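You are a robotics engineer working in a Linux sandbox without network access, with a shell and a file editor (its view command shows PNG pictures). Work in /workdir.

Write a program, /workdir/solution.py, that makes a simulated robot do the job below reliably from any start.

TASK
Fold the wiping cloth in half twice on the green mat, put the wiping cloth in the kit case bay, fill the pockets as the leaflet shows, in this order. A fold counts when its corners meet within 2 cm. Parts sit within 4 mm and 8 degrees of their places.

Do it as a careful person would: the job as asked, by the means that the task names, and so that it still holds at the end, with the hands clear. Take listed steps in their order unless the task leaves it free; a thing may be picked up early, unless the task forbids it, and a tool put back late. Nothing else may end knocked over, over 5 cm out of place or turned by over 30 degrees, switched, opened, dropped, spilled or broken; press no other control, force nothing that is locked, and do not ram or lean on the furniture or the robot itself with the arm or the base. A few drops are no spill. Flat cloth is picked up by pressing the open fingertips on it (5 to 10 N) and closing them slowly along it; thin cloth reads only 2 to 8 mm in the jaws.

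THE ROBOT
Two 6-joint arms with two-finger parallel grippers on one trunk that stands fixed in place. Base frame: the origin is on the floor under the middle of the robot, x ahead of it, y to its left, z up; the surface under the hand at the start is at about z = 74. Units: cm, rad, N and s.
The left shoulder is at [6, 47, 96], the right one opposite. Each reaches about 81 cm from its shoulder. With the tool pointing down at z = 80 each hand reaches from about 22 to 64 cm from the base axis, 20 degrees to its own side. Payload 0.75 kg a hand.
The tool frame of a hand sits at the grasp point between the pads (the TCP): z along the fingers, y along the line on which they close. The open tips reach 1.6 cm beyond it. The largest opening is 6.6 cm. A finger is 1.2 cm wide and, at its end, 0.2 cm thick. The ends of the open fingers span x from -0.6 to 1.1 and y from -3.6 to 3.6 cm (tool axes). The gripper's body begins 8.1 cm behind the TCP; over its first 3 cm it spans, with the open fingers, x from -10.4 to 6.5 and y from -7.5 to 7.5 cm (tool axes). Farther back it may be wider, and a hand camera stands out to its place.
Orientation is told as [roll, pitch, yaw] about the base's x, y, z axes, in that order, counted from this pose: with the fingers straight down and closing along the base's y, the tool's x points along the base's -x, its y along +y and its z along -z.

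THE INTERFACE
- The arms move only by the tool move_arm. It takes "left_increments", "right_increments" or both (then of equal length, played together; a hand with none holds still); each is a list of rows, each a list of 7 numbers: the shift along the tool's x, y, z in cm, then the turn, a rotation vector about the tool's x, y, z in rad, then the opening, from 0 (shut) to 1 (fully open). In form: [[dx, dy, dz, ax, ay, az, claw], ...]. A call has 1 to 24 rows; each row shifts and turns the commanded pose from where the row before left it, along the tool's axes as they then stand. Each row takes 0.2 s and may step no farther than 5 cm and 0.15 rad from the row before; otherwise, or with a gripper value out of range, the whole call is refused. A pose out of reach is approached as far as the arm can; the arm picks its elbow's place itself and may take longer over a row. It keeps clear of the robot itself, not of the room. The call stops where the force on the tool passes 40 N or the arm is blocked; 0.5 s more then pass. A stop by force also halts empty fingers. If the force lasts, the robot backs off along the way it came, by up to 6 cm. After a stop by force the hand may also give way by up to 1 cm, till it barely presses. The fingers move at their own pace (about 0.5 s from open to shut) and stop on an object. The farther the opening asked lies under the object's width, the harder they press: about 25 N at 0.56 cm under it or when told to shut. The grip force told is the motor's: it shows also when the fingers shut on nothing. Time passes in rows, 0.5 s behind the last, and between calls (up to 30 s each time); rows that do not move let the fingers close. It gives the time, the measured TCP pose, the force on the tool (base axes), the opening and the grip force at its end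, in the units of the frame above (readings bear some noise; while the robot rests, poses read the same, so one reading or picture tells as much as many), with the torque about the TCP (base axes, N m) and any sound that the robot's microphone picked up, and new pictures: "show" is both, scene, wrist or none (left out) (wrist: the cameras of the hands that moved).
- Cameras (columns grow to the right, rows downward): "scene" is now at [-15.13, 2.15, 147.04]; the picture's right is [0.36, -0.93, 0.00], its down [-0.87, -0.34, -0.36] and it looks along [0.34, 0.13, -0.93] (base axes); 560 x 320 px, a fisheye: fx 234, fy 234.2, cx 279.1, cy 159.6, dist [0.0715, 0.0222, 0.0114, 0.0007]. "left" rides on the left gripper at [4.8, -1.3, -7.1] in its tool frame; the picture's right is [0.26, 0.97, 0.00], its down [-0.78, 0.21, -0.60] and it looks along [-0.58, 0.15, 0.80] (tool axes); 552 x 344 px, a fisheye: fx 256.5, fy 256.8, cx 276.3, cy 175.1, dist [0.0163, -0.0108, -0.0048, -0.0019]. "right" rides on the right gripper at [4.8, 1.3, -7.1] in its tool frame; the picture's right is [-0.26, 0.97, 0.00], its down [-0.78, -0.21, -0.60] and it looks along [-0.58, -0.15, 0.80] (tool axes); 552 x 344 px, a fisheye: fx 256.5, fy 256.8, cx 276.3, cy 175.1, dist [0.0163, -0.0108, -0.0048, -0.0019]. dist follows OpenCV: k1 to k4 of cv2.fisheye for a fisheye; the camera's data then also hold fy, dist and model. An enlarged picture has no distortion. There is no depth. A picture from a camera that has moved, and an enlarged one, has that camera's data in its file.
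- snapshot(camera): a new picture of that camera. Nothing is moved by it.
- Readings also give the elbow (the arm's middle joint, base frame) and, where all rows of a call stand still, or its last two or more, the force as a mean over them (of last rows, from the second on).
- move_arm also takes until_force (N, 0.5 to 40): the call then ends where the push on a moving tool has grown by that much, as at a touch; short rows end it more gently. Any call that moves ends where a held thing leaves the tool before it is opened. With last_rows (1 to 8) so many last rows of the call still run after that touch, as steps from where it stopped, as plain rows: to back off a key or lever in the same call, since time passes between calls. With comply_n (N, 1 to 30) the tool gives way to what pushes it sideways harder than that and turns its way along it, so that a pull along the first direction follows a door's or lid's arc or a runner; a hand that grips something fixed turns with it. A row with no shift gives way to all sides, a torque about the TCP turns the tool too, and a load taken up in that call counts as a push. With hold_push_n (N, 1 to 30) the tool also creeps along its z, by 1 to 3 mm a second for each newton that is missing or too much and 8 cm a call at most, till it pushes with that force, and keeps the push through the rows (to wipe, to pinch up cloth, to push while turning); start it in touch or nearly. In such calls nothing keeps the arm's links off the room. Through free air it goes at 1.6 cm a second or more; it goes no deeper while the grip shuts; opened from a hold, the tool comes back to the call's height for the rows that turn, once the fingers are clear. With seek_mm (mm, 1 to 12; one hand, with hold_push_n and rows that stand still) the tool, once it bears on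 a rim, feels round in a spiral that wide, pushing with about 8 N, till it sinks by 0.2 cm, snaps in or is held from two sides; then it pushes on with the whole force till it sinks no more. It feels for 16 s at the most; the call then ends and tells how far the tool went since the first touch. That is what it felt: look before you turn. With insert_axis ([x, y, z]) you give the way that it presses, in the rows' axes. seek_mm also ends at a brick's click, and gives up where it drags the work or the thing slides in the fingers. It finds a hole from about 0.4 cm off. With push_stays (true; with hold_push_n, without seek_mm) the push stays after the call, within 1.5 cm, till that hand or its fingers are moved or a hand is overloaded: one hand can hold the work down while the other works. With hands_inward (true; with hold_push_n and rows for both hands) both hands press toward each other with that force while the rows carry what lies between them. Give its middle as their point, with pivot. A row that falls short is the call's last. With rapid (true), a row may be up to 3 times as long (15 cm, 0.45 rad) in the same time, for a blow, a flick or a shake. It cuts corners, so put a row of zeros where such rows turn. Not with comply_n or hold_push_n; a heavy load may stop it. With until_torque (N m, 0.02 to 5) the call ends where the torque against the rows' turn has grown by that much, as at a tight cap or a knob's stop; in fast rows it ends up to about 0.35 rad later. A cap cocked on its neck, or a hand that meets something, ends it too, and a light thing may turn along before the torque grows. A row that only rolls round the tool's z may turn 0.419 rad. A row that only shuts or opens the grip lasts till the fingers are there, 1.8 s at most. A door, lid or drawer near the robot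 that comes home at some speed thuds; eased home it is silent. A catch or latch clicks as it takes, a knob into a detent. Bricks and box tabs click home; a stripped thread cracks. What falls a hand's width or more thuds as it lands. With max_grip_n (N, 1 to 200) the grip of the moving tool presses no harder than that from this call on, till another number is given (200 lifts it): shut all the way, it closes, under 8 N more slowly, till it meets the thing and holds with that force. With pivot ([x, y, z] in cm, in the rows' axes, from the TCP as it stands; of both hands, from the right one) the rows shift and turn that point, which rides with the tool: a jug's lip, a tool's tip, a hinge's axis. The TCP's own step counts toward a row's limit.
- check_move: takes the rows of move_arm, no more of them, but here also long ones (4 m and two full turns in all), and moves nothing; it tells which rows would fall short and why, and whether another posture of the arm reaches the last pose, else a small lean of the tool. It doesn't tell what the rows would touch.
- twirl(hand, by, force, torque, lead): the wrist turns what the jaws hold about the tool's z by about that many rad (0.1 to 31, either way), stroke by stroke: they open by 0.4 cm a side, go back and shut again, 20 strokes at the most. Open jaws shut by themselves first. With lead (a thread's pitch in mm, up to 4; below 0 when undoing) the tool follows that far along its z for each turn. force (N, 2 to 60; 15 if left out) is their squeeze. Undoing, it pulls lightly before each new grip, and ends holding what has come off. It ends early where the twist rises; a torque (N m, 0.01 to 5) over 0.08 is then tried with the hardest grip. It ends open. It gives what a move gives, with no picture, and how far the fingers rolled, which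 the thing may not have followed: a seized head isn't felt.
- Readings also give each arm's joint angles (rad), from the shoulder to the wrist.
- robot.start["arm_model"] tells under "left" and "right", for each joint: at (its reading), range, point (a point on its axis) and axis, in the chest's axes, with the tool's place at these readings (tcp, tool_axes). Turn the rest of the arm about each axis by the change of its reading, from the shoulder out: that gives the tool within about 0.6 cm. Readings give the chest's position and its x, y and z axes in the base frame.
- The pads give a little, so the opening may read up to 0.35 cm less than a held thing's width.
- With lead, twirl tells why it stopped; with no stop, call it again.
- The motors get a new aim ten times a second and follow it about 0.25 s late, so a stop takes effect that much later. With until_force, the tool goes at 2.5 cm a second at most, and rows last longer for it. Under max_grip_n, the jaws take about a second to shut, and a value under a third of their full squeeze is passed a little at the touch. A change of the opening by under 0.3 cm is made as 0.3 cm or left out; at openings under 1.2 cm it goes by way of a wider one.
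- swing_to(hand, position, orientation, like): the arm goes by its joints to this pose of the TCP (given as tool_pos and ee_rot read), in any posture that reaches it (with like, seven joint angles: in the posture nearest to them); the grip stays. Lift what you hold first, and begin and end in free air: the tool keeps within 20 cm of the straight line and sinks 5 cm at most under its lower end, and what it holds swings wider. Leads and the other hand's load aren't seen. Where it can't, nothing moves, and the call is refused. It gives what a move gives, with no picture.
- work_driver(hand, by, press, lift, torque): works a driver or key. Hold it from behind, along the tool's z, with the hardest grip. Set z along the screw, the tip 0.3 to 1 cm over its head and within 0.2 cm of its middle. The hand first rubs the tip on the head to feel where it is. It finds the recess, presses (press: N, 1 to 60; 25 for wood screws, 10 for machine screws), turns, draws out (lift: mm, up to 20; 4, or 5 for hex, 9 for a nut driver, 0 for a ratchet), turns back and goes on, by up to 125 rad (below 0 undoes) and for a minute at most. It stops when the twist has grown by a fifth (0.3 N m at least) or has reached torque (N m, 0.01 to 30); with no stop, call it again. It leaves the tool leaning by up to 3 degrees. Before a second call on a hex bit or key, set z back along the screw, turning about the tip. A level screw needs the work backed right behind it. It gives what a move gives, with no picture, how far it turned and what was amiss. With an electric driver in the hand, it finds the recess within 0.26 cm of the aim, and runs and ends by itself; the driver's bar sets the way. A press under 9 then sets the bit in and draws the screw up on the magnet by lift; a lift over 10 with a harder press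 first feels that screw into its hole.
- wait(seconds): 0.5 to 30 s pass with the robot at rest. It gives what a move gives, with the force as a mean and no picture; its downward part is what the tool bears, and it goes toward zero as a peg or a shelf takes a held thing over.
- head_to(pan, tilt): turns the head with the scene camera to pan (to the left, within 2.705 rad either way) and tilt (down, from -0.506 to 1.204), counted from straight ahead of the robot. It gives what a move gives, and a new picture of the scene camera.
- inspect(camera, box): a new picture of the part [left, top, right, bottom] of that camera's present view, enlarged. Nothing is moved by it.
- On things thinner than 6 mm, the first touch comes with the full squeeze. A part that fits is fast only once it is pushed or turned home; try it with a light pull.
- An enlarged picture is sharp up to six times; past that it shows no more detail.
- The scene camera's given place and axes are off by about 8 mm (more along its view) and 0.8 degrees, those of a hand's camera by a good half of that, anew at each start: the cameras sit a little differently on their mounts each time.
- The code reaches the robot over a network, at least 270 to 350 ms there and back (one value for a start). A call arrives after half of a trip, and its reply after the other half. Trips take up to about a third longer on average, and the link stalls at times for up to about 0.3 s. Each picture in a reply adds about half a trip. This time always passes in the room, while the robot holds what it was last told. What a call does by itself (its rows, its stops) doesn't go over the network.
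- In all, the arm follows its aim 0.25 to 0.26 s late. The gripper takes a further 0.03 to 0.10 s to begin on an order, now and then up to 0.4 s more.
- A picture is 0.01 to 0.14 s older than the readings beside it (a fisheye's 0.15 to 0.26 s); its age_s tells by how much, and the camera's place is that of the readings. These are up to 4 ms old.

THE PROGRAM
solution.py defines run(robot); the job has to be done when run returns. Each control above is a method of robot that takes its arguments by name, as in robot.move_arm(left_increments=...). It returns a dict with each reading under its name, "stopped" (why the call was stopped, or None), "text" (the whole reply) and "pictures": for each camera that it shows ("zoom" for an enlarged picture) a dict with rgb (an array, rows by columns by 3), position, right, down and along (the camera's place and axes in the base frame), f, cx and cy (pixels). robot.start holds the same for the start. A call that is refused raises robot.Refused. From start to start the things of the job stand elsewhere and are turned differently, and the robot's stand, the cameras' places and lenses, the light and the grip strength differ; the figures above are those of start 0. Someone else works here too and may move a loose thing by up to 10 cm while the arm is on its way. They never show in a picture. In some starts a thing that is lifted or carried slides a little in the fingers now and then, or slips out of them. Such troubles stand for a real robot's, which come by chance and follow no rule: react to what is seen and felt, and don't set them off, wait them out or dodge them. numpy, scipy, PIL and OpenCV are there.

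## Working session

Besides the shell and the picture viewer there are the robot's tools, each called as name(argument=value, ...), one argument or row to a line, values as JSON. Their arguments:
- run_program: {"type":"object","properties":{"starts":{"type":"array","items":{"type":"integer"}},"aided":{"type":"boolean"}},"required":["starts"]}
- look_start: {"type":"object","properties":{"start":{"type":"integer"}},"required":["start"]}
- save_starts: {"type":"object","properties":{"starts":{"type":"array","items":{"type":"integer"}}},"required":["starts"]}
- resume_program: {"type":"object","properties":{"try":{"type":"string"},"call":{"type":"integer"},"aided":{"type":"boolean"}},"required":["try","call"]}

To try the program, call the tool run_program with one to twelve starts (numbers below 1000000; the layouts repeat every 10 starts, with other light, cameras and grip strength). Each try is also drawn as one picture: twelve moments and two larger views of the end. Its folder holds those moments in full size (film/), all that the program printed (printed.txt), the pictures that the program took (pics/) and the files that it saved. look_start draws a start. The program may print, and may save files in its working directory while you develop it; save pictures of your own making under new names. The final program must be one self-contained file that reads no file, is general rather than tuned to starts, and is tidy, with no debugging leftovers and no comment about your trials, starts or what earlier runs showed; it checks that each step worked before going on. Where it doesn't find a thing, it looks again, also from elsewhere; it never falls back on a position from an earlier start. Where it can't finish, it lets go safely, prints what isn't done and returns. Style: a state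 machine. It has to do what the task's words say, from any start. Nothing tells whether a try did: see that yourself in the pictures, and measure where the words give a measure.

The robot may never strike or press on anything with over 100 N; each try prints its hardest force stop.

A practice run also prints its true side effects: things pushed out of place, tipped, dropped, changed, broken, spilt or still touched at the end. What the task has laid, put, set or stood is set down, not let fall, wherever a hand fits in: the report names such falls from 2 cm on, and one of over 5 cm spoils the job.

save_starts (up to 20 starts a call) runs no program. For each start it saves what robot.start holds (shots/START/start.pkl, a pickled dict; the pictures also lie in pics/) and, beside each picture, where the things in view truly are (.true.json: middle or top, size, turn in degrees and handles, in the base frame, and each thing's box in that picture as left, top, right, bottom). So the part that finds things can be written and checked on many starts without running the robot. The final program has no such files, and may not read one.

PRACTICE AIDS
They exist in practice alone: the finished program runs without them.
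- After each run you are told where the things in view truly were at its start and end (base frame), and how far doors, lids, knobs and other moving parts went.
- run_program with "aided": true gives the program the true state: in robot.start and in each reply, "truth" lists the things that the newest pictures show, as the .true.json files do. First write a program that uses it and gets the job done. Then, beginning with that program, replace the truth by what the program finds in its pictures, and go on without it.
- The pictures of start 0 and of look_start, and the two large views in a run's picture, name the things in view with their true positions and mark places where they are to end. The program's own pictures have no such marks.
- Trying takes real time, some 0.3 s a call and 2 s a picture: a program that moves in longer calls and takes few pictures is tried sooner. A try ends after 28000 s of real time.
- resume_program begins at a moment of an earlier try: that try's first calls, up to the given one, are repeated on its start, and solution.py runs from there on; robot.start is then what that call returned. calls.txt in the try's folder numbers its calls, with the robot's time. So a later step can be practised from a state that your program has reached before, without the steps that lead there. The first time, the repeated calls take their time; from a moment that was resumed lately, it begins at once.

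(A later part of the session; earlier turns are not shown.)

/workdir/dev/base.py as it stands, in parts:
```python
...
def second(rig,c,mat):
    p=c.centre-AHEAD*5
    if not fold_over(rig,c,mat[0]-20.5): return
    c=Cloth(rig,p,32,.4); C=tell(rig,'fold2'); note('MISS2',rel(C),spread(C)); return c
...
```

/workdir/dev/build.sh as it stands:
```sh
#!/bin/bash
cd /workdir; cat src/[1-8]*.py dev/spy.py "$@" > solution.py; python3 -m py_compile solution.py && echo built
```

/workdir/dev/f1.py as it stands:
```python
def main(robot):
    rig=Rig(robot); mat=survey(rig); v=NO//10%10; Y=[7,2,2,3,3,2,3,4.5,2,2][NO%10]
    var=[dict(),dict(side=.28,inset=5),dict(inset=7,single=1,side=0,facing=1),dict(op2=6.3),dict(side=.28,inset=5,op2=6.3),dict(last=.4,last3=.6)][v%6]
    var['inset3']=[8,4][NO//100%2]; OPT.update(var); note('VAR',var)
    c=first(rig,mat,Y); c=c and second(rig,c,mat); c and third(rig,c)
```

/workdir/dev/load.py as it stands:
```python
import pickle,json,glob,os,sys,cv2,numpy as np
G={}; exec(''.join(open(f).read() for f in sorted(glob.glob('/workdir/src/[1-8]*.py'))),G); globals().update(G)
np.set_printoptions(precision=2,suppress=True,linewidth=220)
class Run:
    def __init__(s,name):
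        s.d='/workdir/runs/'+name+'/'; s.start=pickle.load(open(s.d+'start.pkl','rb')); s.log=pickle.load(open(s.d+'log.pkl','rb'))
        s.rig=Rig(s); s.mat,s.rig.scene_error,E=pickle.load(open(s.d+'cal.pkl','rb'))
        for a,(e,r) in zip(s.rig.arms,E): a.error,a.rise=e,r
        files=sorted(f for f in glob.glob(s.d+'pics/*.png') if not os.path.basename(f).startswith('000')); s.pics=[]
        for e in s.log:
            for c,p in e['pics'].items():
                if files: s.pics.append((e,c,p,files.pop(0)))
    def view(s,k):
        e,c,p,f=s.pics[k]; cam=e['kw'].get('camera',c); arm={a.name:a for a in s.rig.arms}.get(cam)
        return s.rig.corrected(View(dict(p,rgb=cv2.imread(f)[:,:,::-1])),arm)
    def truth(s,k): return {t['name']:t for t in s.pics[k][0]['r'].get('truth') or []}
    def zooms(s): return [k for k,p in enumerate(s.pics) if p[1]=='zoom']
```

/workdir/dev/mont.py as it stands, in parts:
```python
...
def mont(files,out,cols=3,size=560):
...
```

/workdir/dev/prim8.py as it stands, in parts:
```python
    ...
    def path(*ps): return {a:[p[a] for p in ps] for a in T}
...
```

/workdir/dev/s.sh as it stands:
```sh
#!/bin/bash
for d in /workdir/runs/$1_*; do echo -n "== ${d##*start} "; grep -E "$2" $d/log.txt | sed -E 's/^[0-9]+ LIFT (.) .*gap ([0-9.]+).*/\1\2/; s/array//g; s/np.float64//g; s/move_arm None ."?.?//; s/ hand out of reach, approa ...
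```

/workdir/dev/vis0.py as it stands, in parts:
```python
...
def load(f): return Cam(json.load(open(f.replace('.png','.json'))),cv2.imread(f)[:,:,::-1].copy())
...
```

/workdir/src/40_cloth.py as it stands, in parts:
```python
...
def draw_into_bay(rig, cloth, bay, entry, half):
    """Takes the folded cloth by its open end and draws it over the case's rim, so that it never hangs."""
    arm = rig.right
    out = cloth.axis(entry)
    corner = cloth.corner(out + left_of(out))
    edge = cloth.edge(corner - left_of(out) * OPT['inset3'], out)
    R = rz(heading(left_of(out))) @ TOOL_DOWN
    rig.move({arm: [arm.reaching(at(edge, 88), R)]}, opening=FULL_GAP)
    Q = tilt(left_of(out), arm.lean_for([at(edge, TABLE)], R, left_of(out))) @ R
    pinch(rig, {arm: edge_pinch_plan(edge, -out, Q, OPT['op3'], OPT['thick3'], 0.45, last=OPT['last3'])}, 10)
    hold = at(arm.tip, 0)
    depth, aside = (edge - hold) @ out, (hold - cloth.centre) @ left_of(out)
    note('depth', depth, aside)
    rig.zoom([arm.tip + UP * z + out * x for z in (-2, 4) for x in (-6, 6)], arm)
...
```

```bash
cd /workdir; sed -i 's/fold_over(rig,c,mat\[0\]-20.5)/fold_over(rig,c,28)/' dev/base.py; dev/build.sh dev/base.py dev/f1.py
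```

```text
built
```

run_program(
  starts=[401,503,412,514,425,527,436,538,449,540,451,552],
  aided=true,
)

```text
start 401: the program ran to its end; ended at 206 s after 104 calls; force stops 1, the hardest at 40 N; side effects: yellow jumper b was pushed out of place; yellow jumper a was pushed out of place; black jumper a was pushed out of place; black jumper b was pushed out of place; black jumper was pushed out of place; yellow jumper was pushed out of place; picture: runs/024_start401/film.png
truly, at the start (base frame, cm): wiping cloth middle [48.6, -0.1, 74.1], its own corners [[30.6, 15.3, 74.1], [33.2, -16.9, 74.1], [65.5, -14.9, 74.1], [62.9, 17.3, 74.1]], 100% lying open; green mat top [48.5, 0.0, 74.0], turned -90.0 degrees; kit case bay top [41.4, -34.6, 74.4], turned -110.0 degrees; kit case middle [46.9, -36.6, 76.0], turned -110.0 degrees; air duster can middle [58.2, 45.7, 78.8], turned 67.0 degrees; swab tube middle [27.6, 26.1, 78.2], turned 11.0 degrees; solvent bottle middle [38.5, 38.1, 78.2], turned -166.0 degrees; grease stick middle [49.1, 36.4, 77.7], turned -159.0 degrees; wipes box middle [48.0, 29.0, 76.9], turned 17.0 degrees; ferrule cleaner middle [68.4, 27.1, 78.0], turned -70.0 degrees; eye loupe middle [55.3, 38.1, 76.5], turned -148.0 degrees; dust cap pot middle [63.0, 27.1, 76.5], turned -57.0 degrees
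truly, at the end (base frame, cm): wiping cloth middle [40.6, -36.5, 74.6], its own corners [[48.4, -37.7, 74.6], [44.1, -39.6, 74.1], [46.7, -45.3, 74.1], [47.4, -38.0, 75.2]], 25% lying open; green mat top [48.5, 0.0, 74.0], turned -90.0 degrees; kit case bay top [40.9, -55.4, 74.6], turned -82.0 degrees; kit case middle [46.8, -54.6, 76.2], turned -82.0 degrees; swab tube middle [27.6, 26.1, 78.2], turned 11.0 degrees; solvent bottle middle [38.5, 38.1, 78.2], turned -166.0 degrees; grease stick middle [49.1, 36.4, 77.7], turned -159.0 degrees; wipes box middle [48.0, 29.0, 76.9], turned 17.0 degrees; ferrule cleaner middle [68.4, 27.1, 78.0], turned -70.0 degrees; eye loupe middle [55.3, 38.1, 76.5], turned -148.0 degrees; dust cap pot middle [63.0, 27.1, 76.5], turned -57.0 degrees; black coax jumper middle [36.6, -69.8, 74.4]; black coax plug middle [44.5, -70.3, 74.7], turned 87.0 degrees; yellow coax plug middle [51.2, -69.3, 74.7], turned -86.0 degrees; blue coax plug middle [55.5, -71.4, 74.7], turned 171.0 degrees; aerial board middle [40.2, -89.0, 76.1], turned -91.0 degrees

start 503: the program ran to its end; ended at 204 s after 101 calls; force stops 0; side effects: none; picture: runs/024_start503/film.png
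truly, at the start (base frame, cm): wiping cloth middle [39.8, 6.1, 74.1], its own corners [[24.3, 23.9, 74.1], [22.4, -8.4, 74.1], [54.5, -10.9, 74.1], [56.5, 21.3, 74.1]], 100% lying open; green mat top [43.5, 5.0, 74.0], turned -90.0 degrees; kit case bay top [40.2, -36.2, 74.4], turned -89.0 degrees; kit case middle [46.1, -36.2, 76.0], turned -89.0 degrees; air duster can middle [51.9, 37.9, 78.8], turned -20.0 degrees; swab tube middle [30.0, 34.2, 78.2], turned 108.0 degrees; solvent bottle middle [65.4, 30.3, 78.2], turned 106.0 degrees; grease stick middle [59.5, 32.1, 77.7], turned -95.0 degrees; wipes box middle [35.9, 50.6, 76.9], turned -119.0 degrees; ferrule cleaner middle [23.8, 36.1, 78.0], turned 35.0 degrees; eye loupe middle [42.4, 40.3, 76.5], turned 45.0 degrees; dust cap pot middle [68.0, 43.3, 76.5], turned 7.0 degrees
truly, at the end (base frame, cm): wiping cloth middle [41.4, -33.8, 75.6], its own corners [[48.9, -34.2, 74.9], [39.6, -20.6, 79.0], [48.1, -43.7, 74.5], [47.8, -44.7, 74.5]], 30% lying open; green mat top [43.5, 5.0, 74.0], turned -90.0 degrees; kit case bay top [40.2, -36.2, 74.4], turned -89.0 degrees; kit case middle [46.1, -36.2, 76.0], turned -89.0 degrees; air duster can middle [51.9, 37.9, 78.8], turned -20.0 degrees; swab tube middle [30.0, 34.2, 78.2], turned 108.0 degrees; solvent bottle middle [65.4, 30.3, 78.2], turned 106.0 degrees; grease stick middle [59.5, 32.1, 77.7], turned -95.0 degrees; wipes box middle [35.9, 50.6, 76.9], turned -119.0 degrees; ferrule cleaner middle [23.8, 36.1, 78.0], turned 35.0 degrees; eye loupe middle [42.4, 40.3, 76.5], turned 45.0 degrees; dust cap pot middle [68.0, 43.3, 76.5], turned 7.0 degrees; black coax jumper middle [29.1, -54.0, 74.3]; black coax plug middle [37.7, -56.4, 74.7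], turned 85.0 degrees; black coax plug middle [37.7, -51.6, 74.7], turned 86.0 degrees; yellow coax plug middle [45.3, -56.4, 74.7], turned -91.0 degrees

start 412: the program ran to its end; ended at 96 s after 49 calls; force stops 0; side effects: none; picture: runs/024_start412/film.png
truly, at the start (base frame, cm): wiping cloth middle [46.5, 2.5, 74.1], its own corners [[28.0, 17.2, 74.1], [31.8, -14.9, 74.1], [63.9, -11.7, 74.1], [60.1, 20.4, 74.1]], 100% lying open; green mat top [48.5, 0.0, 74.0], turned -90.0 degrees; kit case bay top [45.9, -32.8, 74.4], turned -87.0 degrees; kit case middle [51.8, -32.4, 76.0], turned -87.0 degrees; air duster can middle [33.8, 42.9, 78.8], turned 108.0 degrees; swab tube middle [44.9, 26.8, 78.2], turned 20.0 degrees; solvent bottle middle [50.8, 31.5, 78.2], turned 27.0 degrees; grease stick middle [67.7, 42.3, 77.7], turned 81.0 degrees; wipes box middle [47.7, 41.3, 76.9], turned -134.0 degrees; ferrule cleaner middle [68.7, 27.5, 78.0], turned 110.0 degrees; eye loupe middle [54.2, 44.1, 76.5], turned -32.0 degrees; dust cap pot middle [31.2, 31.9, 76.5], turned -146.0 degrees
truly, at the end (base frame, cm): wiping cloth middle [39.0, -1.7, 74.2], its own corners [[56.2, -8.1, 74.1], [25.3, -10.6, 74.1], [24.2, -10.6, 74.7], [55.2, -8.4, 74.3]], 52% lying open; green mat top [48.5, 0.0, 74.0], turned -90.0 degrees; kit case bay top [45.9, -32.8, 74.4], turned -87.0 degrees; kit case middle [51.8, -32.4, 76.0], turned -87.0 degrees; air duster can middle [33.8, 42.9, 78.8], turned 108.0 degrees; swab tube middle [44.9, 26.8, 78.2], turned 20.0 degrees; solvent bottle middle [50.8, 31.5, 78.2], turned 27.0 degrees; grease stick middle [67.7, 42.3, 77.7], turned 81.0 degrees; wipes box middle [47.7, 41.3, 76.9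], turned -134.0 degrees; ferrule cleaner middle [68.7, 27.5, 78.0], turned 110.0 degrees; eye loupe middle [54.2, 44.1, 76.5], turned -32.0 degrees; dust cap pot middle [31.2, 31.9, 76.5], turned -146.0 degrees; black coax plug middle [42.7, -56.6, 74.7], turned 86.0 degrees; black coax jumper middle [34.1, -59.0, 74.3]; yellow coax plug middle [50.3, -56.6, 74.7], turned -93.0 degrees; black coax plug middle [42.7, -61.4, 74.7], turned 85.0 degrees
OPT['facing']) for arm, edge in edges.items()}
                  ~~~~~~^^^^^^^^^^^^^^^^^^^^^^^^^^^^^^^^^^^^^^^^^^^^^^^^^^^^^^^^^^^^^^^^^^^^^^^^^
  File "solution.py", line 566, in across
    return tilt(inward, arm.lean_for([tip + UP * height for tip in tips for height in (0, 5)], R, inward, least)) @ R
                        ~~~~~~~~~~~~^^^^^^^^^^^^^^^^^^^^^^^^^^^^^^^^^^^^^^^^^^^^^^^^^^^^^^^^^^^^^^^^^^^^^^^^^^^^
  File "solution.py", line 224, in lean_for
    raise Trouble(f"the {self.name} hand cannot reach {np.round(tips[0])}")
<run_path>.Trouble: the right hand cannot reach [55. -3. 74.]

start 514: the program ran to its end; ended at 57 s after 30 calls; force stops 0; side effects: kit cloth is still touched; picture: runs/024_start514/film.png
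truly, at the start (base frame, cm): wiping cloth middle [47.5, 5.6, 74.1], its own corners [[28.5, 19.8, 74.1], [33.4, -12.2, 74.1], [65.4, -8.0, 74.4], [60.6, 24.0, 74.1]], 100% lying open; green mat top [43.5, 5.0, 74.0], turned -90.0 degrees; kit case bay top [45.4, -33.8, 74.4], turned 98.0 degrees; kit case middle [39.6, -34.6, 76.0], turned 98.0 degrees; air duster can middle [30.9, 41.7, 78.8], turned 116.0 degrees; swab tube middle [68.7, 23.4, 78.2], turned -51.0 degrees; solvent bottle middle [59.3, 37.6, 78.2], turned 132.0 degrees; grease stick middle [23.5, 36.2, 77.7], turned 58.0 degrees; wipes box middle [29.0, 33.7, 76.9], turned -106.0 degrees; ferrule cleaner middle [35.6, 28.7, 78.0], turned -95.0 degrees; eye loupe middle [44.8, 30.7, 76.5], turned 34.0 degrees; dust cap pot middle [52.9, 41.4, 76.5], turned 78.0 degrees; leaflet middle [73.6, -22.4, 87.3], turned -92.0 degrees
truly, at the end (base frame, cm): wiping cloth middle [47.7, 7.1, 74.6], its own corners [[31.7, 23.3, 74.1], [33.8, -8.9, 74.1], [65.4, -8.0, 74.4], [57.8, 23.4, 74.1]], 90% lying open; green mat top [43.5, 5.0, 74.0], turned -90.0 degrees; kit case bay top [45.4, -33.8, 74.4], turned 98.0 degrees; kit case middle [39.6, -34.6, 76.0], turned 98.0 degrees; air duster can middle [30.9, 41.7, 78.8], turned 116.0 degrees; swab tube middle [68.7, 23.4, 78.2], turned -51.0 degrees; solvent bottle middle [59.3, 37.6, 78.2], turned 132.0 degrees; grease stick middle [23.5, 36.2, 77.7], turned 58.0 degrees; wipes box middle [29.0, 33.7, 76.9], turned -106.0 degrees; ferrule cleaner middle [35.6, 28.7, 78.0], turned -95.0 degrees; eye loupe middle [44.8, 30.7, 76.5], turned 34.0 degrees; dust cap pot middle [52.9, 41.4, 76.5], turned 78.0 degrees; leaflet middle [73.6, -22.4, 87.3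], turned -92.0 degrees

start 425: the program ran to its end; ended at 200 s after 101 calls; force stops 0; side effects: none; picture: runs/024_start425/film.png
truly, at the start (base frame, cm): wiping cloth middle [51.0, 3.8, 74.1], its own corners [[34.1, 20.3, 74.1], [34.7, -12.0, 74.1], [67.0, -12.1, 74.1], [66.5, 20.2, 74.1]], 100% lying open; green mat top [48.5, 0.0, 74.0], turned -90.0 degrees; kit case bay top [45.5, -30.7, 74.4], turned -175.0 degrees; kit case middle [46.0, -36.6, 76.0], turned -175.0 degrees; air duster can middle [63.5, 35.5, 78.8], turned 47.0 degrees; swab tube middle [46.2, 27.2, 78.2], turned -122.0 degrees; solvent bottle middle [68.9, 28.1, 78.2], turned 156.0 degrees; grease stick middle [70.5, 36.6, 77.7], turned -84.0 degrees; wipes box middle [50.7, 36.4, 76.9], turned 174.0 degrees; ferrule cleaner middle [32.8, 40.3, 78.0], turned -67.0 degrees; eye loupe middle [73.7, 21.3, 76.5], turned -116.0 degrees; dust cap pot middle [35.2, 29.7, 76.5], turned 148.0 degrees
truly, at the end (base frame, cm): wiping cloth middle [45.5, -28.3, 76.4], its own corners [[52.7, -36.3, 74.7], [50.6, -26.2, 74.7], [53.3, -34.1, 74.5], [53.0, -36.3, 74.6]], 23% lying open; green mat top [48.5, 0.0, 74.0], turned -90.0 degrees; kit case bay top [46.0, -36.2, 74.4], turned -175.0 degrees; kit case middle [46.5, -42.1, 76.0], turned -175.0 degrees; air duster can middle [63.5, 35.5, 78.8], turned 47.0 degrees; swab tube middle [46.2, 27.2, 78.2], turned -122.0 degrees; solvent bottle middle [68.9, 28.1, 78.2], turned 156.0 degrees; grease stick middle [70.5, 36.6, 77.7], turned -84.0 degrees; wipes box middle [50.7, 36.4, 76.9], turned 174.0 degrees; ferrule cleaner middle [32.8, 40.3, 78.0], turned -67.0 degrees; eye loupe middle [73.7, 21.3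, 76.5], turned -116.0 degrees; dust cap pot middle [35.2, 29.7, 76.5], turned 148.0 degrees; black coax jumper middle [34.3, -61.5, 74.3]; black coax plug middle [42.8, -59.4, 74.7], turned 94.0 degrees; black coax plug middle [42.7, -61.6, 74.7], turned 103.0 degrees; yellow coax plug middle [50.4, -58.7, 74.7], turned 95.0 degrees

start 527: the program ran to its end; ended at 212 s after 102 calls; force stops 0; side effects: none; picture: runs/024_start527/film.png
truly, at the start (base frame, cm): wiping cloth middle [43.6, 4.9, 74.1], its own corners [[25.6, 20.4, 74.1], [28.3, -11.9, 74.1], [60.5, -9.9, 74.1], [57.9, 22.3, 74.1]], 100% lying open; green mat top [43.5, 5.0, 74.0], turned -90.0 degrees; kit case bay top [32.6, -28.8, 74.4], turned -83.0 degrees; kit case middle [38.5, -28.1, 76.0], turned -83.0 degrees; air duster can middle [67.7, 31.7, 78.8], turned 178.0 degrees; swab tube middle [55.0, 39.2, 78.2], turned 94.0 degrees; solvent bottle middle [62.0, 41.6, 78.2], turned -97.0 degrees; grease stick middle [45.6, 43.5, 77.7], turned -135.0 degrees; wipes box middle [23.9, 32.2, 76.9], turned 119.0 degrees; ferrule cleaner middle [22.7, 38.9, 78.0], turned 66.0 degrees; eye loupe middle [36.2, 40.8, 76.5], turned 111.0 degrees; dust cap pot middle [40.3, 29.4, 76.5], turned 153.0 degrees
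truly, at the end (base frame, cm): wiping cloth middle [34.9, -23.2, 76.3], its own corners [[42.7, -30.7, 75.7], [32.2, -12.4, 74.1], [38.9, -35.1, 74.5], [40.5, -34.4, 75.7]], 27% lying open; green mat top [43.5, 5.0, 74.0], turned -90.0 degrees; kit case bay top [32.6, -28.8, 74.4], turned -83.0 degrees; kit case middle [38.5, -28.1, 76.0], turned -83.0 degrees; air duster can middle [67.7, 31.7, 78.8], turned 178.0 degrees; swab tube middle [55.0, 39.2, 78.2], turned 94.0 degrees; solvent bottle middle [62.0, 41.6, 78.2], turned -97.0 degrees; grease stick middle [45.6, 43.5, 77.7], turned -135.0 degrees; wipes box middle [23.9, 32.2, 76.9], turned 119.0 degrees; ferrule cleaner middle [22.7, 38.9, 78.0], turned 66.0 degrees; eye loupe middle [36.2, 40.8, 76.5], turned 111.0 degrees; dust cap pot middle [40.3, 29.4, 76.5], turned 153.0 degrees; black coax jumper middle [29.1, -54.0, 74.3]; black coax plug middle [37.7, -56.4, 74.7], turned 85.0 degrees; black coax plug middle [37.7, -51.6, 74.7], turned 86.0 degrees; yellow coax plug middle [45.3, -56.4, 74.7], turned -91.0 degrees

start 436: the program ran to its end; ended at 196 s after 103 calls; force stops 3, the hardest at 45 N; side effects: yellow jumper b was pushed out of place; picture: runs/024_start436/film.png
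truly, at the start (base frame, cm): wiping cloth middle [43.2, 8.7, 74.1], its own corners [[24.7, 23.4, 74.1], [28.5, -8.7, 74.1], [60.6, -5.4, 74.1], [56.8, 26.6, 74.1]], 100% lying open; green mat top [43.5, 5.0, 74.0], turned -90.0 degrees; kit case bay top [38.0, -32.7, 74.4], turned -91.0 degrees; kit case middle [43.9, -32.8, 76.0], turned -91.0 degrees; air duster can middle [29.5, 54.3, 78.8], turned -9.0 degrees; swab tube middle [46.1, 38.1, 78.2], turned -157.0 degrees; solvent bottle middle [63.3, 42.7, 78.2], turned -18.0 degrees; grease stick middle [50.5, 29.3, 77.7], turned -138.0 degrees; wipes box middle [54.1, 36.0, 76.9], turned -44.0 degrees; ferrule cleaner middle [27.6, 43.0, 78.0], turned -79.0 degrees; eye loupe middle [36.3, 33.0, 76.5], turned 168.0 degrees; dust cap pot middle [27.9, 32.9, 76.5], turned 120.0 degrees
truly, at the end (base frame, cm): wiping cloth middle [39.0, -29.4, 75.3], its own corners [[46.6, -27.7, 74.7], [46.6, -32.4, 77.0], [46.6, -33.8, 78.7], [45.6, -36.5, 80.8]], 24% lying open; green mat top [43.5, 5.0, 74.0], turned -90.0 degrees; kit case bay top [42.3, -46.5, 74.4], turned -78.0 degrees; kit case middle [48.0, -45.3, 76.0], turned -78.0 degrees; air duster can middle [29.5, 54.3, 78.8], turned -9.0 degrees; swab tube middle [46.1, 38.1, 78.2], turned -157.0 degrees; solvent bottle middle [63.3, 42.7, 78.2], turned -18.0 degrees; grease stick middle [50.5, 29.3, 77.7], turned -138.0 degrees; wipes box middle [54.1, 36.0, 76.9], turned -44.0 degrees; ferrule cleaner middle [27.6, 43.0, 78.0], turned -79.0 degrees; eye loupe middle [36.3, 33.0, 76.5], turned 168.0 degrees; dust cap pot middle [27.9, 32.9, 76.5], turned 120.0 degrees; black coax jumper middle [32.6, -60.9, 74.3]; black coax plug middle [40.2, -62.1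, 74.7], turned 89.0 degrees; yellow coax plug middle [46.9, -60.9, 74.7], turned 103.0 degrees; blue coax plug middle [50.1, -63.3, 74.7], turned 56.0 degrees

start 538: the program ran to its end; ended at 204 s after 101 calls; force stops 0; side effects: none; picture: runs/024_start538/film.png
truly, at the start (base frame, cm): wiping cloth middle [48.6, -0.1, 74.1], its own corners [[30.6, 15.3, 74.1], [33.2, -16.9, 74.1], [65.5, -14.9, 74.1], [62.9, 17.3, 74.1]], 100% lying open; green mat top [48.5, 0.0, 74.0], turned -90.0 degrees; kit case bay top [41.8, -32.9, 74.4], turned -96.0 degrees; kit case middle [47.6, -33.5, 76.0], turned -96.0 degrees; air duster can middle [44.8, 29.6, 78.8], turned 157.0 degrees; swab tube middle [57.2, 37.9, 78.2], turned 38.0 degrees; solvent bottle middle [71.9, 23.8, 78.2], turned -29.0 degrees; grease stick middle [65.0, 27.0, 77.7], turned -102.0 degrees; wipes box middle [45.1, 46.9, 76.9], turned 16.0 degrees; ferrule cleaner middle [29.2, 33.0, 78.0], turned -178.0 degrees; eye loupe middle [36.5, 38.9, 76.5], turned -155.0 degrees; dust cap pot middle [30.0, 27.2, 76.5], turned 41.0 degrees
truly, at the end (base frame, cm): wiping cloth middle [42.5, -29.2, 76.2], its own corners [[49.0, -36.2, 76.4], [45.1, -18.7, 74.4], [47.0, -40.2, 74.5], [45.9, -39.8, 74.5]], 29% lying open; green mat top [48.5, 0.0, 74.0], turned -90.0 degrees; kit case bay top [41.8, -32.9, 74.4], turned -96.0 degrees; kit case middle [47.6, -33.5, 76.0], turned -96.0 degrees; air duster can middle [44.8, 29.6, 78.8], turned 157.0 degrees; swab tube middle [57.2, 37.9, 78.2], turned 38.0 degrees; solvent bottle middle [71.9, 23.8, 78.2], turned -29.0 degrees; grease stick middle [65.0, 27.0, 77.7], turned -102.0 degrees; wipes box middle [45.1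, 46.9, 76.9], turned 16.0 degrees; ferrule cleaner middle [29.2, 33.0, 78.0], turned -178.0 degrees; eye loupe middle [36.5, 38.9, 76.5], turned -155.0 degrees; dust cap pot middle [30.0, 27.2, 76.5], turned 41.0 degrees; black coax jumper middle [34.1, -59.0, 74.3]; black coax plug middle [42.7, -56.6, 74.7], turned 86.0 degrees; black coax plug middle [42.7, -61.4, 74.7], turned 85.0 degrees; yellow coax plug middle [50.3, -56.6, 74.7], turned -93.0 degrees

start 449: the program ran to its end; ended at 101 s after 49 calls; force stops 0; side effects: none; picture: runs/024_start449/film.png
truly, at the start (base frame, cm): wiping cloth middle [44.6, -0.9, 74.1], its own corners [[30.2, 17.8, 74.1], [26.3, -14.3, 74.1], [58.3, -18.8, 74.1], [62.2, 13.3, 74.1]], 100% lying open; green mat top [48.5, 0.0, 74.0], turned -90.0 degrees; kit case bay top [42.7, -38.0, 74.4], turned -76.0 degrees; kit case middle [48.4, -36.5, 76.0], turned -76.0 degrees; air duster can middle [39.9, 27.9, 78.8], turned 179.0 degrees; swab tube middle [34.0, 39.7, 78.2], turned -139.0 degrees; solvent bottle middle [31.2, 33.3, 78.2], turned 16.0 degrees; grease stick middle [50.8, 37.9, 77.7], turned -91.0 degrees; wipes box middle [58.6, 46.1, 76.9], turned -178.0 degrees; ferrule cleaner middle [54.2, 30.2, 78.0], turned -49.0 degrees; eye loupe middle [75.4, 21.2, 76.5], turned -29.0 degrees; dust cap pot middle [40.5, 35.8, 76.5], turned -48.0 degrees
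truly, at the end (base frame, cm): wiping cloth middle [37.0, -2.1, 74.2], its own corners [[54.2, -8.1, 74.1], [23.6, -11.6, 74.1], [23.3, -11.7, 75.1], [53.4, -8.3, 74.3]], 51% lying open; green mat top [48.5, 0.0, 74.0], turned -90.0 degrees; kit case bay top [42.7, -38.0, 74.4], turned -76.0 degrees; kit case middle [48.4, -36.5, 76.0], turned -76.0 degrees; air duster can middle [39.9, 27.9, 78.8], turned 179.0 degrees; swab tube middle [34.0, 39.7, 78.2], turned -139.0 degrees; solvent bottle middle [31.2, 33.3, 78.2], turned 16.0 degrees; grease stick middle [50.8, 37.9, 77.7], turned -91.0 degrees; wipes box middle [58.6, 46.1, 76.9], turned -178.0 degrees; ferrule cleaner middle [54.2, 30.2, 78.0], turned -49.0 degrees; eye loupe middle [75.4, 21.2, 76.5], turned -29.0 degrees; dust cap pot middle [40.5, 35.8, 76.5], turned -48.0 degrees; black coax plug middle [42.7, -56.6, 74.7], turned 86.0 degrees; black coax jumper middle [34.1, -59.0, 74.3]; yellow coax plug middle [50.3, -56.6, 74.7], turned -93.0 degrees; black coax plug middle [42.7, -61.4, 74.7], turned 85.0 degrees
OPT['facing']) for arm, edge in edges.items()}
                  ~~~~~~^^^^^^^^^^^^^^^^^^^^^^^^^^^^^^^^^^^^^^^^^^^^^^^^^^^^^^^^^^^^^^^^^^^^^^^^^
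  File "solution.py", line 566, in across
    return tilt(inward, arm.lean_for([tip + UP * height for tip in tips for height in (0, 5)], R, inward, least)) @ R
                        ~~~~~~~~~~~~^^^^^^^^^^^^^^^^^^^^^^^^^^^^^^^^^^^^^^^^^^^^^^^^^^^^^^^^^^^^^^^^^^^^^^^^^^^^
  File "solution.py", line 224, in lean_for
    raise Trouble(f"the {self.name} hand cannot reach {np.round(tips[0])}")
<run_path>.Trouble: the right hand cannot reach [53. -3. 74.]

start 540: the program ran to its end; ended at 212 s after 107 calls; force stops 1, the hardest at 40 N; side effects: none; picture: runs/024_start540/film.png
truly, at the start (base frame, cm): wiping cloth middle [48.6, 9.9, 74.1], its own corners [[30.6, 25.4, 74.1], [33.3, -6.9, 74.1], [65.5, -4.9, 74.1], [62.9, 27.3, 74.1]], 100% lying open; green mat top [48.5, 10.0, 74.0], turned -90.0 degrees; kit case bay top [52.5, -25.7, 74.4], turned 86.0 degrees; kit case middle [46.6, -25.3, 76.0], turned 86.0 degrees; air duster can middle [72.6, 31.2, 78.8], turned -16.0 degrees; swab tube middle [32.3, 37.9, 78.2], turned -21.0 degrees; solvent bottle middle [58.7, 54.8, 78.2], turned -72.0 degrees; grease stick middle [49.1, 57.6, 77.7], turned 135.0 degrees; wipes box middle [37.7, 56.0, 76.9], turned -66.0 degrees; ferrule cleaner middle [59.5, 42.1, 78.0], turned 2.0 degrees; eye loupe middle [31.7, 58.3, 76.5], turned 137.0 degrees; dust cap pot middle [51.2, 33.6, 76.5], turned 147.0 degrees; leaflet middle [77.6, -9.1, 87.3], turned -85.0 degrees
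truly, at the end (base frame, cm): wiping cloth middle [54.1, -21.2, 75.6], its own corners [[61.6, -30.2, 74.6], [61.1, -9.7, 74.1], [60.0, -32.3, 74.5], [61.1, -31.0, 74.7]], 31% lying open; green mat top [48.5, 10.0, 74.0], turned -90.0 degrees; kit case bay top [52.5, -25.7, 74.4], turned 86.0 degrees; kit case middle [46.6, -25.3, 76.0], turned 86.0 degrees; air duster can middle [72.6, 31.2, 78.8], turned -16.0 degrees; swab tube middle [32.3, 37.9, 78.2], turned -21.0 degrees; grease stick middle [49.1, 57.6, 77.7], turned 135.0 degrees; wipes box middle [37.7, 56.0, 76.9], turned -66.0 degrees; ferrule cleaner middle [59.5, 42.1, 78.0], turned 2.0 degrees; eye loupe middle [31.7, 58.3, 76.5], turned 137.0 degrees; dust cap pot middle [51.2, 33.6, 76.5], turned 147.0 degrees; black coax jumper middle [34.1, -49.0, 74.3]; black coax plug middle [42.7, -51.4, 74.7], turned 85.0 degrees; black coax plug middle [42.7, -46.6, 74.7], turned 86.0 degrees; aerial board middle [40.0, -75.0, 76.1], turned -90.0 degrees; yellow coax plug middle [50.3, -51.4, 74.7], turned -91.0 degrees

start 451: the program ran to its end; ended at 199 s after 103 calls; force stops 1, the hardest at 40 N; side effects: none; picture: runs/024_start451/film.png
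truly, at the start (base frame, cm): wiping cloth middle [48.6, -0.1, 74.1], its own corners [[30.6, 15.3, 74.1], [33.2, -16.9, 74.1], [65.5, -14.9, 74.1], [62.9, 17.3, 74.1]], 100% lying open; green mat top [48.5, 0.0, 74.0], turned -90.0 degrees; kit case bay top [41.4, -34.6, 74.4], turned -110.0 degrees; kit case middle [46.9, -36.6, 76.0], turned -110.0 degrees; air duster can middle [58.2, 45.7, 78.8], turned 67.0 degrees; swab tube middle [27.6, 26.1, 78.2], turned 11.0 degrees; solvent bottle middle [38.5, 38.1, 78.2], turned -166.0 degrees; grease stick middle [49.1, 36.4, 77.7], turned -159.0 degrees; wipes box middle [48.0, 29.0, 76.9], turned 17.0 degrees; ferrule cleaner middle [68.4, 27.1, 78.0], turned -70.0 degrees; eye loupe middle [55.3, 38.1, 76.5], turned -148.0 degrees; dust cap pot middle [63.0, 27.1, 76.5], turned -57.0 degrees
truly, at the end (base frame, cm): wiping cloth middle [41.6, -34.9, 75.1], its own corners [[49.6, -36.9, 75.7], [44.1, -38.9, 74.7], [45.8, -44.9, 74.5], [44.5, -44.9, 75.1]], 27% lying open; green mat top [48.5, 0.0, 74.0], turned -90.0 degrees; kit case bay top [41.4, -34.6, 74.4], turned -110.0 degrees; kit case middle [46.9, -36.6, 76.0], turned -110.0 degrees; air duster can middle [58.2, 45.7, 78.8], turned 67.0 degrees; swab tube middle [27.6, 26.1, 78.2], turned 11.0 degrees; solvent bottle middle [38.5, 38.1, 78.2], turned -166.0 degrees; grease stick middle [49.1, 36.4, 77.7], turned -159.0 degrees; wipes box middle [48.0, 29.0, 76.9], turned 17.0 degrees; ferrule cleaner middle [68.4, 27.1, 78.0], turned -70.0 degrees; eye loupe middle [55.3, 38.1, 76.5], turned -148.0 degrees; dust cap pot middle [63.0, 27.1, 76.5], turned -57.0 degrees; black coax jumper middle [34.1, -59.0, 74.3]; black coax plug middle [42.7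, -56.6, 74.7], turned 86.0 degrees; black coax plug middle [42.7, -61.4, 74.7], turned 85.0 degrees; yellow coax plug middle [50.3, -56.6, 74.7], turned -93.0 degrees

start 552: the program ran to its end; ended at 212 s after 104 calls; force stops 0; side effects: none; picture: runs/024_start552/film.png
truly, at the start (base frame, cm): wiping cloth middle [46.5, 2.5, 74.1], its own corners [[28.0, 17.2, 74.1], [31.8, -14.9, 74.1], [63.9, -11.7, 74.1], [60.1, 20.4, 74.1]], 100% lying open; green mat top [48.5, 0.0, 74.0], turned -90.0 degrees; kit case bay top [45.9, -32.8, 74.4], turned -87.0 degrees; kit case middle [51.8, -32.4, 76.0], turned -87.0 degrees; air duster can middle [33.8, 42.9, 78.8], turned 108.0 degrees; swab tube middle [44.9, 26.8, 78.2], turned 20.0 degrees; solvent bottle middle [50.8, 31.5, 78.2], turned 27.0 degrees; grease stick middle [67.7, 42.3, 77.7], turned 81.0 degrees; wipes box middle [47.7, 41.3, 76.9], turned -134.0 degrees; ferrule cleaner middle [68.7, 27.5, 78.0], turned 110.0 degrees; eye loupe middle [54.2, 44.1, 76.5], turned -32.0 degrees; dust cap pot middle [31.2, 31.9, 76.5], turned -146.0 degrees
truly, at the end (base frame, cm): wiping cloth middle [46.1, -30.1, 75.7], its own corners [[52.5, -40.4, 76.3], [45.1, -17.2, 75.9], [52.2, -40.0, 74.5], [52.3, -40.5, 75.3]], 30% lying open; green mat top [48.5, 0.0, 74.0], turned -90.0 degrees; kit case bay top [45.3, -32.7, 74.4], turned -87.0 degrees; kit case middle [51.2, -32.4, 76.0], turned -87.0 degrees; air duster can middle [33.8, 42.9, 78.8], turned 108.0 degrees; swab tube middle [44.9, 26.8, 78.2], turned 20.0 degrees; solvent bottle middle [50.8, 31.5, 78.2], turned 27.0 degrees; grease stick middle [67.7, 42.3, 77.7], turned 81.0 degrees; wipes box middle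 [47.7, 41.3, 76.9], turned -134.0 degrees; ferrule cleaner middle [68.7, 27.5, 78.0], turned 110.0 degrees; eye loupe middle [54.2, 44.1, 76.5], turned -32.0 degrees; dust cap pot middle [31.2, 31.9, 76.5], turned -146.0 degrees; black coax jumper middle [34.1, -59.0, 74.3]; black coax plug middle [42.7, -56.6, 74.7], turned 86.0 degrees; black coax plug middle [42.7, -61.4, 74.7], turned 85.0 degrees; yellow coax plug middle [50.3, -56.6, 74.7], turned -93.0 degrees
```

```bash
cd /workdir; dev/s.sh 024 'VAR|MISS|LIFT|depth|shift|!!|Trouble' 150 | sed "s/'inset3'/i3/; s/pairs/p/g; s/diag/d/g" | cut -c1-900
```

```text
== 401 VAR {i3: 8}|l0.27|r0.21|MISS1 [-0.1 -0.7] [ 0.5 -0.7]|MISS1 [-0.9 -0.1] [-1. -0.2] seen [54.05 -6.3 ] [23.15 -7.95] 0.05|depth [(3.1), (3.3)]|r0.27|l0.51|shift [-0.07 2.2 0. ]|MISS2 [[5.7, 1.0, 0.9], [0.6, 0.1, 0.1], [-0.6, -0.1, 0.1], [4.8, 0.8, 2.6]] p [1.9 1.1 5.2 6. ] d [6.3 5. ] xy 6.3|MISST [[7.2, 0.6, 1.4], [0.6, 0.0, 0.1], [-0.6, -0.0, 0.1], [5.9, 0.7, 1.6]] p [1.3 1.1 6.7 6.6] d [7.9 5.5] xy 7.8 0.01| !! 87 move_arm stopped in row 10 (right hand): the force on the tool passed its limit at 40 N (the readings are from after the stop); the commanded p|depth 5.127621309125446 0.0054325728570868695|r0.48|MISS3 [[5.5, -1.2, 0.6], [2.2, 2.2, 0.1], [-2.2, -2.2, 0.1], [4.9, -0.4, 1.2]] p [1.2 6.3 4.7 7.4] d [7.8 3.8] xy 7.8 0.25|
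== 412 VAR {'side': 0.28, 'inset': 5, i3: 8}|l0.3|r0.26|MISS1 [ 0.3 -1. ] [ 0.4 -0.6]|MISS1 [-1. -0.3] [-1.1 0. ] seen [55.7 -8.05] [ 24.35 -10.6 ] 0.06| raise Trouble(f"the {self.name} hand cannot reach {np.round(tips[0]}")|<run_path>.Trouble: the right hand cannot reach [55. -3. 74.]|
== 425 VAR {'inset': 7, 'single': 1, 'side': 0, 'facing': 1, i3: 8}|l0.22|r0.27|MISS1 [ 0.2 -0.4] [ 0.6 -0.2]|MISS1 [-0.5 -0.3] [-1.7 0.5] seen [53.6 -9.2] [23. -9.8] 0.02|depth [(3.3)]|r0.61|shift [-1.99 0.54 0. ]|MISS2 [[-1.1, 0.8, 1.4], [0.6, -0.0, 0.1], [-0.6, 0.1, 0.1], [-1.9, 0.5, 0.8]] p [1.1 1.1 2.2 1.6] d [1.6 2.6] xy 2.5|MISST [[-1.1, 0.7, 1.1], [0.6, 0.1, 0.1], [-0.6, -0.1, 0.1], [-1.9, 0.3, 0.8]] p [1. 1.1 2. 1.6] d [1.4 2.6] xy 2.5 0.01|depth 5.781813410658293 0.3697268995401023|r0.35|MISS3 [[-6.2, -0.2, 0.7], [4.0, 1.0, 0.7], [-4.0, -1.0, 0.5], [-6.2, -0.5, 0.6]] p [ 0.3 8.4 10.3 2.2] d [ 2.3 10.4] xy 10.4 0.23|
== 436 VAR {'op2': 6.3, i3: 8}|l0.23|r0.21|MISS1 [ 0.2 -0.8] [ 0.4 -0.6]|MISS1 [-0.8 -0.4] [-1. -0.1] seen [54.65 -7.05] [23.6 -9.45] 0.06|depth [(4.5), (4.6)]|r1.1|l0.42|shift [-1.8 -0.12 0. ]|MISS2 [[5.4, 1.1, 0.9], [0.4, 0.1, 0.1], [-0.4, -0.1, 0.4], [3.9, 0.5, 0.8]] p [1.6 1. 5.2 4.5] d [6. 3.6] xy 6.0|MISST [[5.5, -0.1, 1.2], [0.5, 0.1, 0.1], [-0.5, -0.1, 0.4], [3.2, -0.4, 0.7]] p [2.4 1. 5.1 3.7] d [6.1 2.8] xy 6.0 0.05| !! 87 move_arm stopped in row 5 (right hand): the force on the tool passed its limit at 40 N (the readings are from after the stop); the commanded po| !! 88 move_arm stopped in row 6 (right hand): the force on the tool passed its limit at 40 N (the readings are from after the stop); the commanded po|depth 6.416956104606771 1.379470025434592|r0.29| !! 99 move_arm stopped in row 5 (right hand): the force on the tool passed its limit at 45 N (the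 readings are from aft
== 449 VAR {'side': 0.28, 'inset': 5, 'op2': 6.3, i3: 8}|l0.24|r0.24|MISS1 [ 0. -0.6] [ 0.2 -0.5]|MISS1 [-0.8 -0.2] [-0.3 -0.1] seen [54.5 -7.75] [ 24.2 -11.2] 0.11| raise Trouble(f"the {self.name} hand cannot reach {np.round(tips[0]}")|<run_path>.Trouble: the right hand cannot reach [53. -3. 74.]|
== 451 VAR {'last': 0.4, 'last3': 0.6, i3: 8}|l0.29|r0.27|MISS1 [ 0. -0.7] [ 0.3 -0.6]|MISS1 [-0.7 -0.2] [-0.8 0. ] seen [54.35 -6.9 ] [23. -8.85] 0.06|depth [(3.3), (3.1)]|r0.42|l0.42| !! 59 move_arm stopped in row 3 (left hand): the held thing left the tool; the commanded pose is now the measured one []|shift [-3.86 1.49 0. ]| !! 63 left (row 3: joint 6 at its end (1 is at the shoulder); short by 0.6 cm and 0.017 rad)']| !! 64 eft (row 4: the arm would meet the robot's body; short by 0.3 cm and 0.017 rad)"]|MISS2 [[6.2, 2.2, 1.2], [0.3, 0.2, 0.1], [-0.4, -0.2, 0.5], [-1.2, 1.2, 0.6]] p [7.5 0.9 6.4 1.6] d [7.1 1.9] xy 7.5|MISST [[7.8, 0.4, 1.0], [0.4, -0.0, 0.1], [-0.4, 0.0, 0.4], [-0.7, 1.5, 0.6]] p [8.6 0.8 7.5 1.5] d [8.2 1.9] xy 8.5 -0.07| !! 88 move_arm stopped in row 5 (right hand): the force on the tool passed its limit at 40 N (the readings are from after the stop); the command
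== 503 VAR {i3: 4}|l0.27|r0.21|MISS1 [ 0.4 -0.8] [ 0.3 -0.6]|MISS1 [-0.8 -0.4] [-0.7 -0.3] seen [53.3 -6.6] [24.05 -9.3 ] 0.1|depth [(3.4), (3.5)]|r0.3|l0.24|shift [-1.1 -2.06 0. ]|MISS2 [[5.7, 1.7, 0.8], [0.4, 0.1, 0.1], [-0.4, -0.1, 0.1], [-1.8, 0.0, 0.3]] p [7.7 0.8 5.6 1.4] d [6.4 2.2] xy 7.7|MISST [[7.6, 0.3, 0.8], [0.4, 0.0, 0.1], [-0.4, -0.1, 0.1], [-1.7, 0.2, 0.3]] p [9.3 0.8 7.2 1.3] d [8. 2.1] xy 9.3 -0.01|depth 5.78037166962461 3.385053960656771|r0.36|MISS3 [[-2.0, -5.0, 0.9], [11.6, 4.3, 5.0], [-11.5, -4.3, 0.5], [-12.5, -3.9, 0.5]] p [10.6 25. 17. 1. ] d [ 9.5 25.9] xy 25.5 0.3|
== 514 VAR {'side': 0.28, 'inset': 5, i3: 4}|l0.14|r0.0|
== 527 VAR {'inset': 7, 'single': 1, 'side': 0, 'facing': 1, i3: 4}|l0.23|r0.25|MISS1 [ 0. -0.8] [ 0.3 -0.6]|MISS1 [-0.9 -0.2] [-0.4 -0.7] seen [53.6 -9.2] [ 28.4 -11. ] 0.08|depth [(3.3)]|r0.35|shift [-2.64 -0.05 0. ]|MISS2 [[1.7, 0.8, 2.1], [0.4, 0.2, 0.1], [-0.3, -0.2, 0.2], [-0.4, 0.5, 2.4]] p [2.1 0.9 2.5 2.3] d [3. 2.5] xy 2.3|MISST [[3.7, -0.0, 2.2], [0.4, 0.2, 0.1], [-0.4, -0.2, 0.3], [1.9, -0.1, 3.0]] p [1.9 0.8 3.9 3.6] d [4.5 3.3] xy 4.0 -0.11|depth 6.246754102570971 5.498781529189529|r0.25|MISS3 [[-7.7, -6.3, 1.7], [11.7, 2.0, 0.1], [-11.7, -2.0, 0.5], [-11.2, -3.7, 1.7]] p [ 4.3 23.7 21.2 2.1] d [ 5.9 23.6] xy 23.7 0.27|
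== 538 VAR {'op2': 6.3, i3: 4}|l0.28|r0.21|MISS1 [ 0.1 -0.8] [ 0.2 -0.6]|MISS1 [-1. -0.3] [-0.9 -0.1] seen [54.5 -6.45] [23.45 -8.25] 0.05|depth [(4.7), (4.5)]|r0.3|l0.39|shift [0.56 0.37 0. ]|MISS2 [[2.8, 2.1, 2.1], [0.4, 0.0, 0.1], [-0.4, -0.1, 0.4], [-3.1, 3.7, 0.1]] p [6.4 1. 3.8 4.6] d [4.3 5.1] xy 6.1|MISST [[3.5, 2.4, 2.0], [0.5, 0.1, 0.1], [-0.5, -0.1, 0.3], [-3.1, 3.9, 0.1]] p [7. 1. 4.2 4.7] d [5. 5.3] xy 6.8 0.01|depth 6.0323850336421545 4.252901335825709|r0.37|MISS3 [[-6.4, -3.6, 2.4], [10.6, 2.1, 0.4], [-10.6, -2.1, 0.5], [-10.3, -0.9, 0.5]] p [ 5.1 21.6 18. 1.2] d [ 4.9 21.1] xy 21.6 0.29|
== 540 VAR {'side': 0.28, 'inset': 5, 'op2': 6.3, i3: 4}|l0.22|r0.2|MISS1 [ 0.1 -0.5] [ 0.8 -0.4]|MISS1 [-0.8 -0.3] [-1.8 -1.5] seen [53.6 -8.05] [24.65 -4.3 ] 0.06|depth [(4.4), (4.5)]|r0.4|l0.46|shift [-5.54 0.47 0. ]|MISS2 [[1.9, 0.3, 1.9], [1.0, 0.1, 0.1], [-1.0, -0.0, 0.0], [0.7, 0.2, 1.0]] p [1.5 2. 2. 2. ] d [3.5 1. ] xy 2.9|MISST [[1.7, 0.0, 1.7], [1.0, -0.0, 0.1], [-1.0, 0.0, 0.1], [0.7, 0.1, 1.0]] p [1.2 2. 1.7 1.9] d [3.1 1. ] xy 2.7 0.01| !! 88 move_arm stopped in row 5 (right hand): the force on the tool passed its limit at 40 N (the readings are from after the stop); the commanded po| !! 89 right (row 7: joint 2 at its end (1 is at the shoulder); short by 0.1 cm and 0.0 rad)']| !! 90 right (row 1: joint 2 at its end (1 is at the shoulder); short by 0.5 cm and 0.0 rad)']| !! 91 right (row 1: joint 2 at its end (1 is at the shoulder); short by 0.5 cm and 0.0 rad)']|depth 6.50
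== 552 VAR {'last': 0.4, 'last3': 0.6, i3: 4}|l0.22|r0.2|MISS1 [ 0.2 -0.8] [ 0.3 -0.5]|MISS1 [-0.9 -0.3] [-0.5 -0.3] seen [55.1 -7.05] [ 24.2 -10.35] 0.09|depth [(3.0), (3.0)]|r0.32|l0.56|shift [-1.36 1.51 0. ]| !! 63 left (row 1: joint 6 at its end (1 is at the shoulder); short by 0.8 cm and 0.017 rad)']| !! 64 left (row 5: joint 6 at its end (1 is at the shoulder); short by 0.6 cm and 0.017 rad)']| !! 66 left (row 4: joint 6 at its end (1 is at the shoulder); short by 1.0 cm and 0.017 rad)']|MISS2 [[8.0, 2.2, 0.9], [0.3, 0.1, 0.1], [-0.3, -0.1, 0.2], [-0.4, 0.1, 0.7]] p [8.7 0.6 8. 0.5] d [8.6 0.9] xy 8.7|MISST [[-0.1, 0.2, 0.7], [0.4, 0.0, 0.1], [-0.4, -0.0, 0.2], [-0.3, 0.2, 0.5]] p [0.3 0.7 0.8 0.4] d [0.6 0.8] xy 0.7 0.01| !! 87 move_arm stopped in row 13 (right hand): the held thing left the tool; the commanded pose is now the measured one []|depth 5.295535564540163 3.488680521590
```

```bash
cd /workdir; cat > dev/pic.py <<'E'
"pic.py out cols size RUNGLOB tag...: montage of the zooms logged under these tags"
import sys,glob,re
exec(open('/workdir/dev/load.py').read()); sys.path.insert(0,'/workdir/dev'); from mont import mont
F=[]
for g in sys.argv[4].split(','):
  for d in sorted(glob.glob('/workdir/runs/'+g)):
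    r=Run(os.path.basename(d)); T={m[1]:int(m[0]) for m in re.findall(r'## (\d+) (\w+)',open(d+'/log.txt').read())}
    for t in sys.argv[5:]:
        t,_,o=t.partition('@'); ks=[k for k,p in enumerate(r.pics) if p[0]['n']==T.get(t)]
        if ks: F.append(r.pics[ks[0]+int(o or 0)][3])
mont(F,sys.argv[1],int(sys.argv[2]),int(sys.argv[3]))
E
python3 dev/pic.py view/a.png 5 330 '024_*' fold2 twisted
```

```text
(no output)
```

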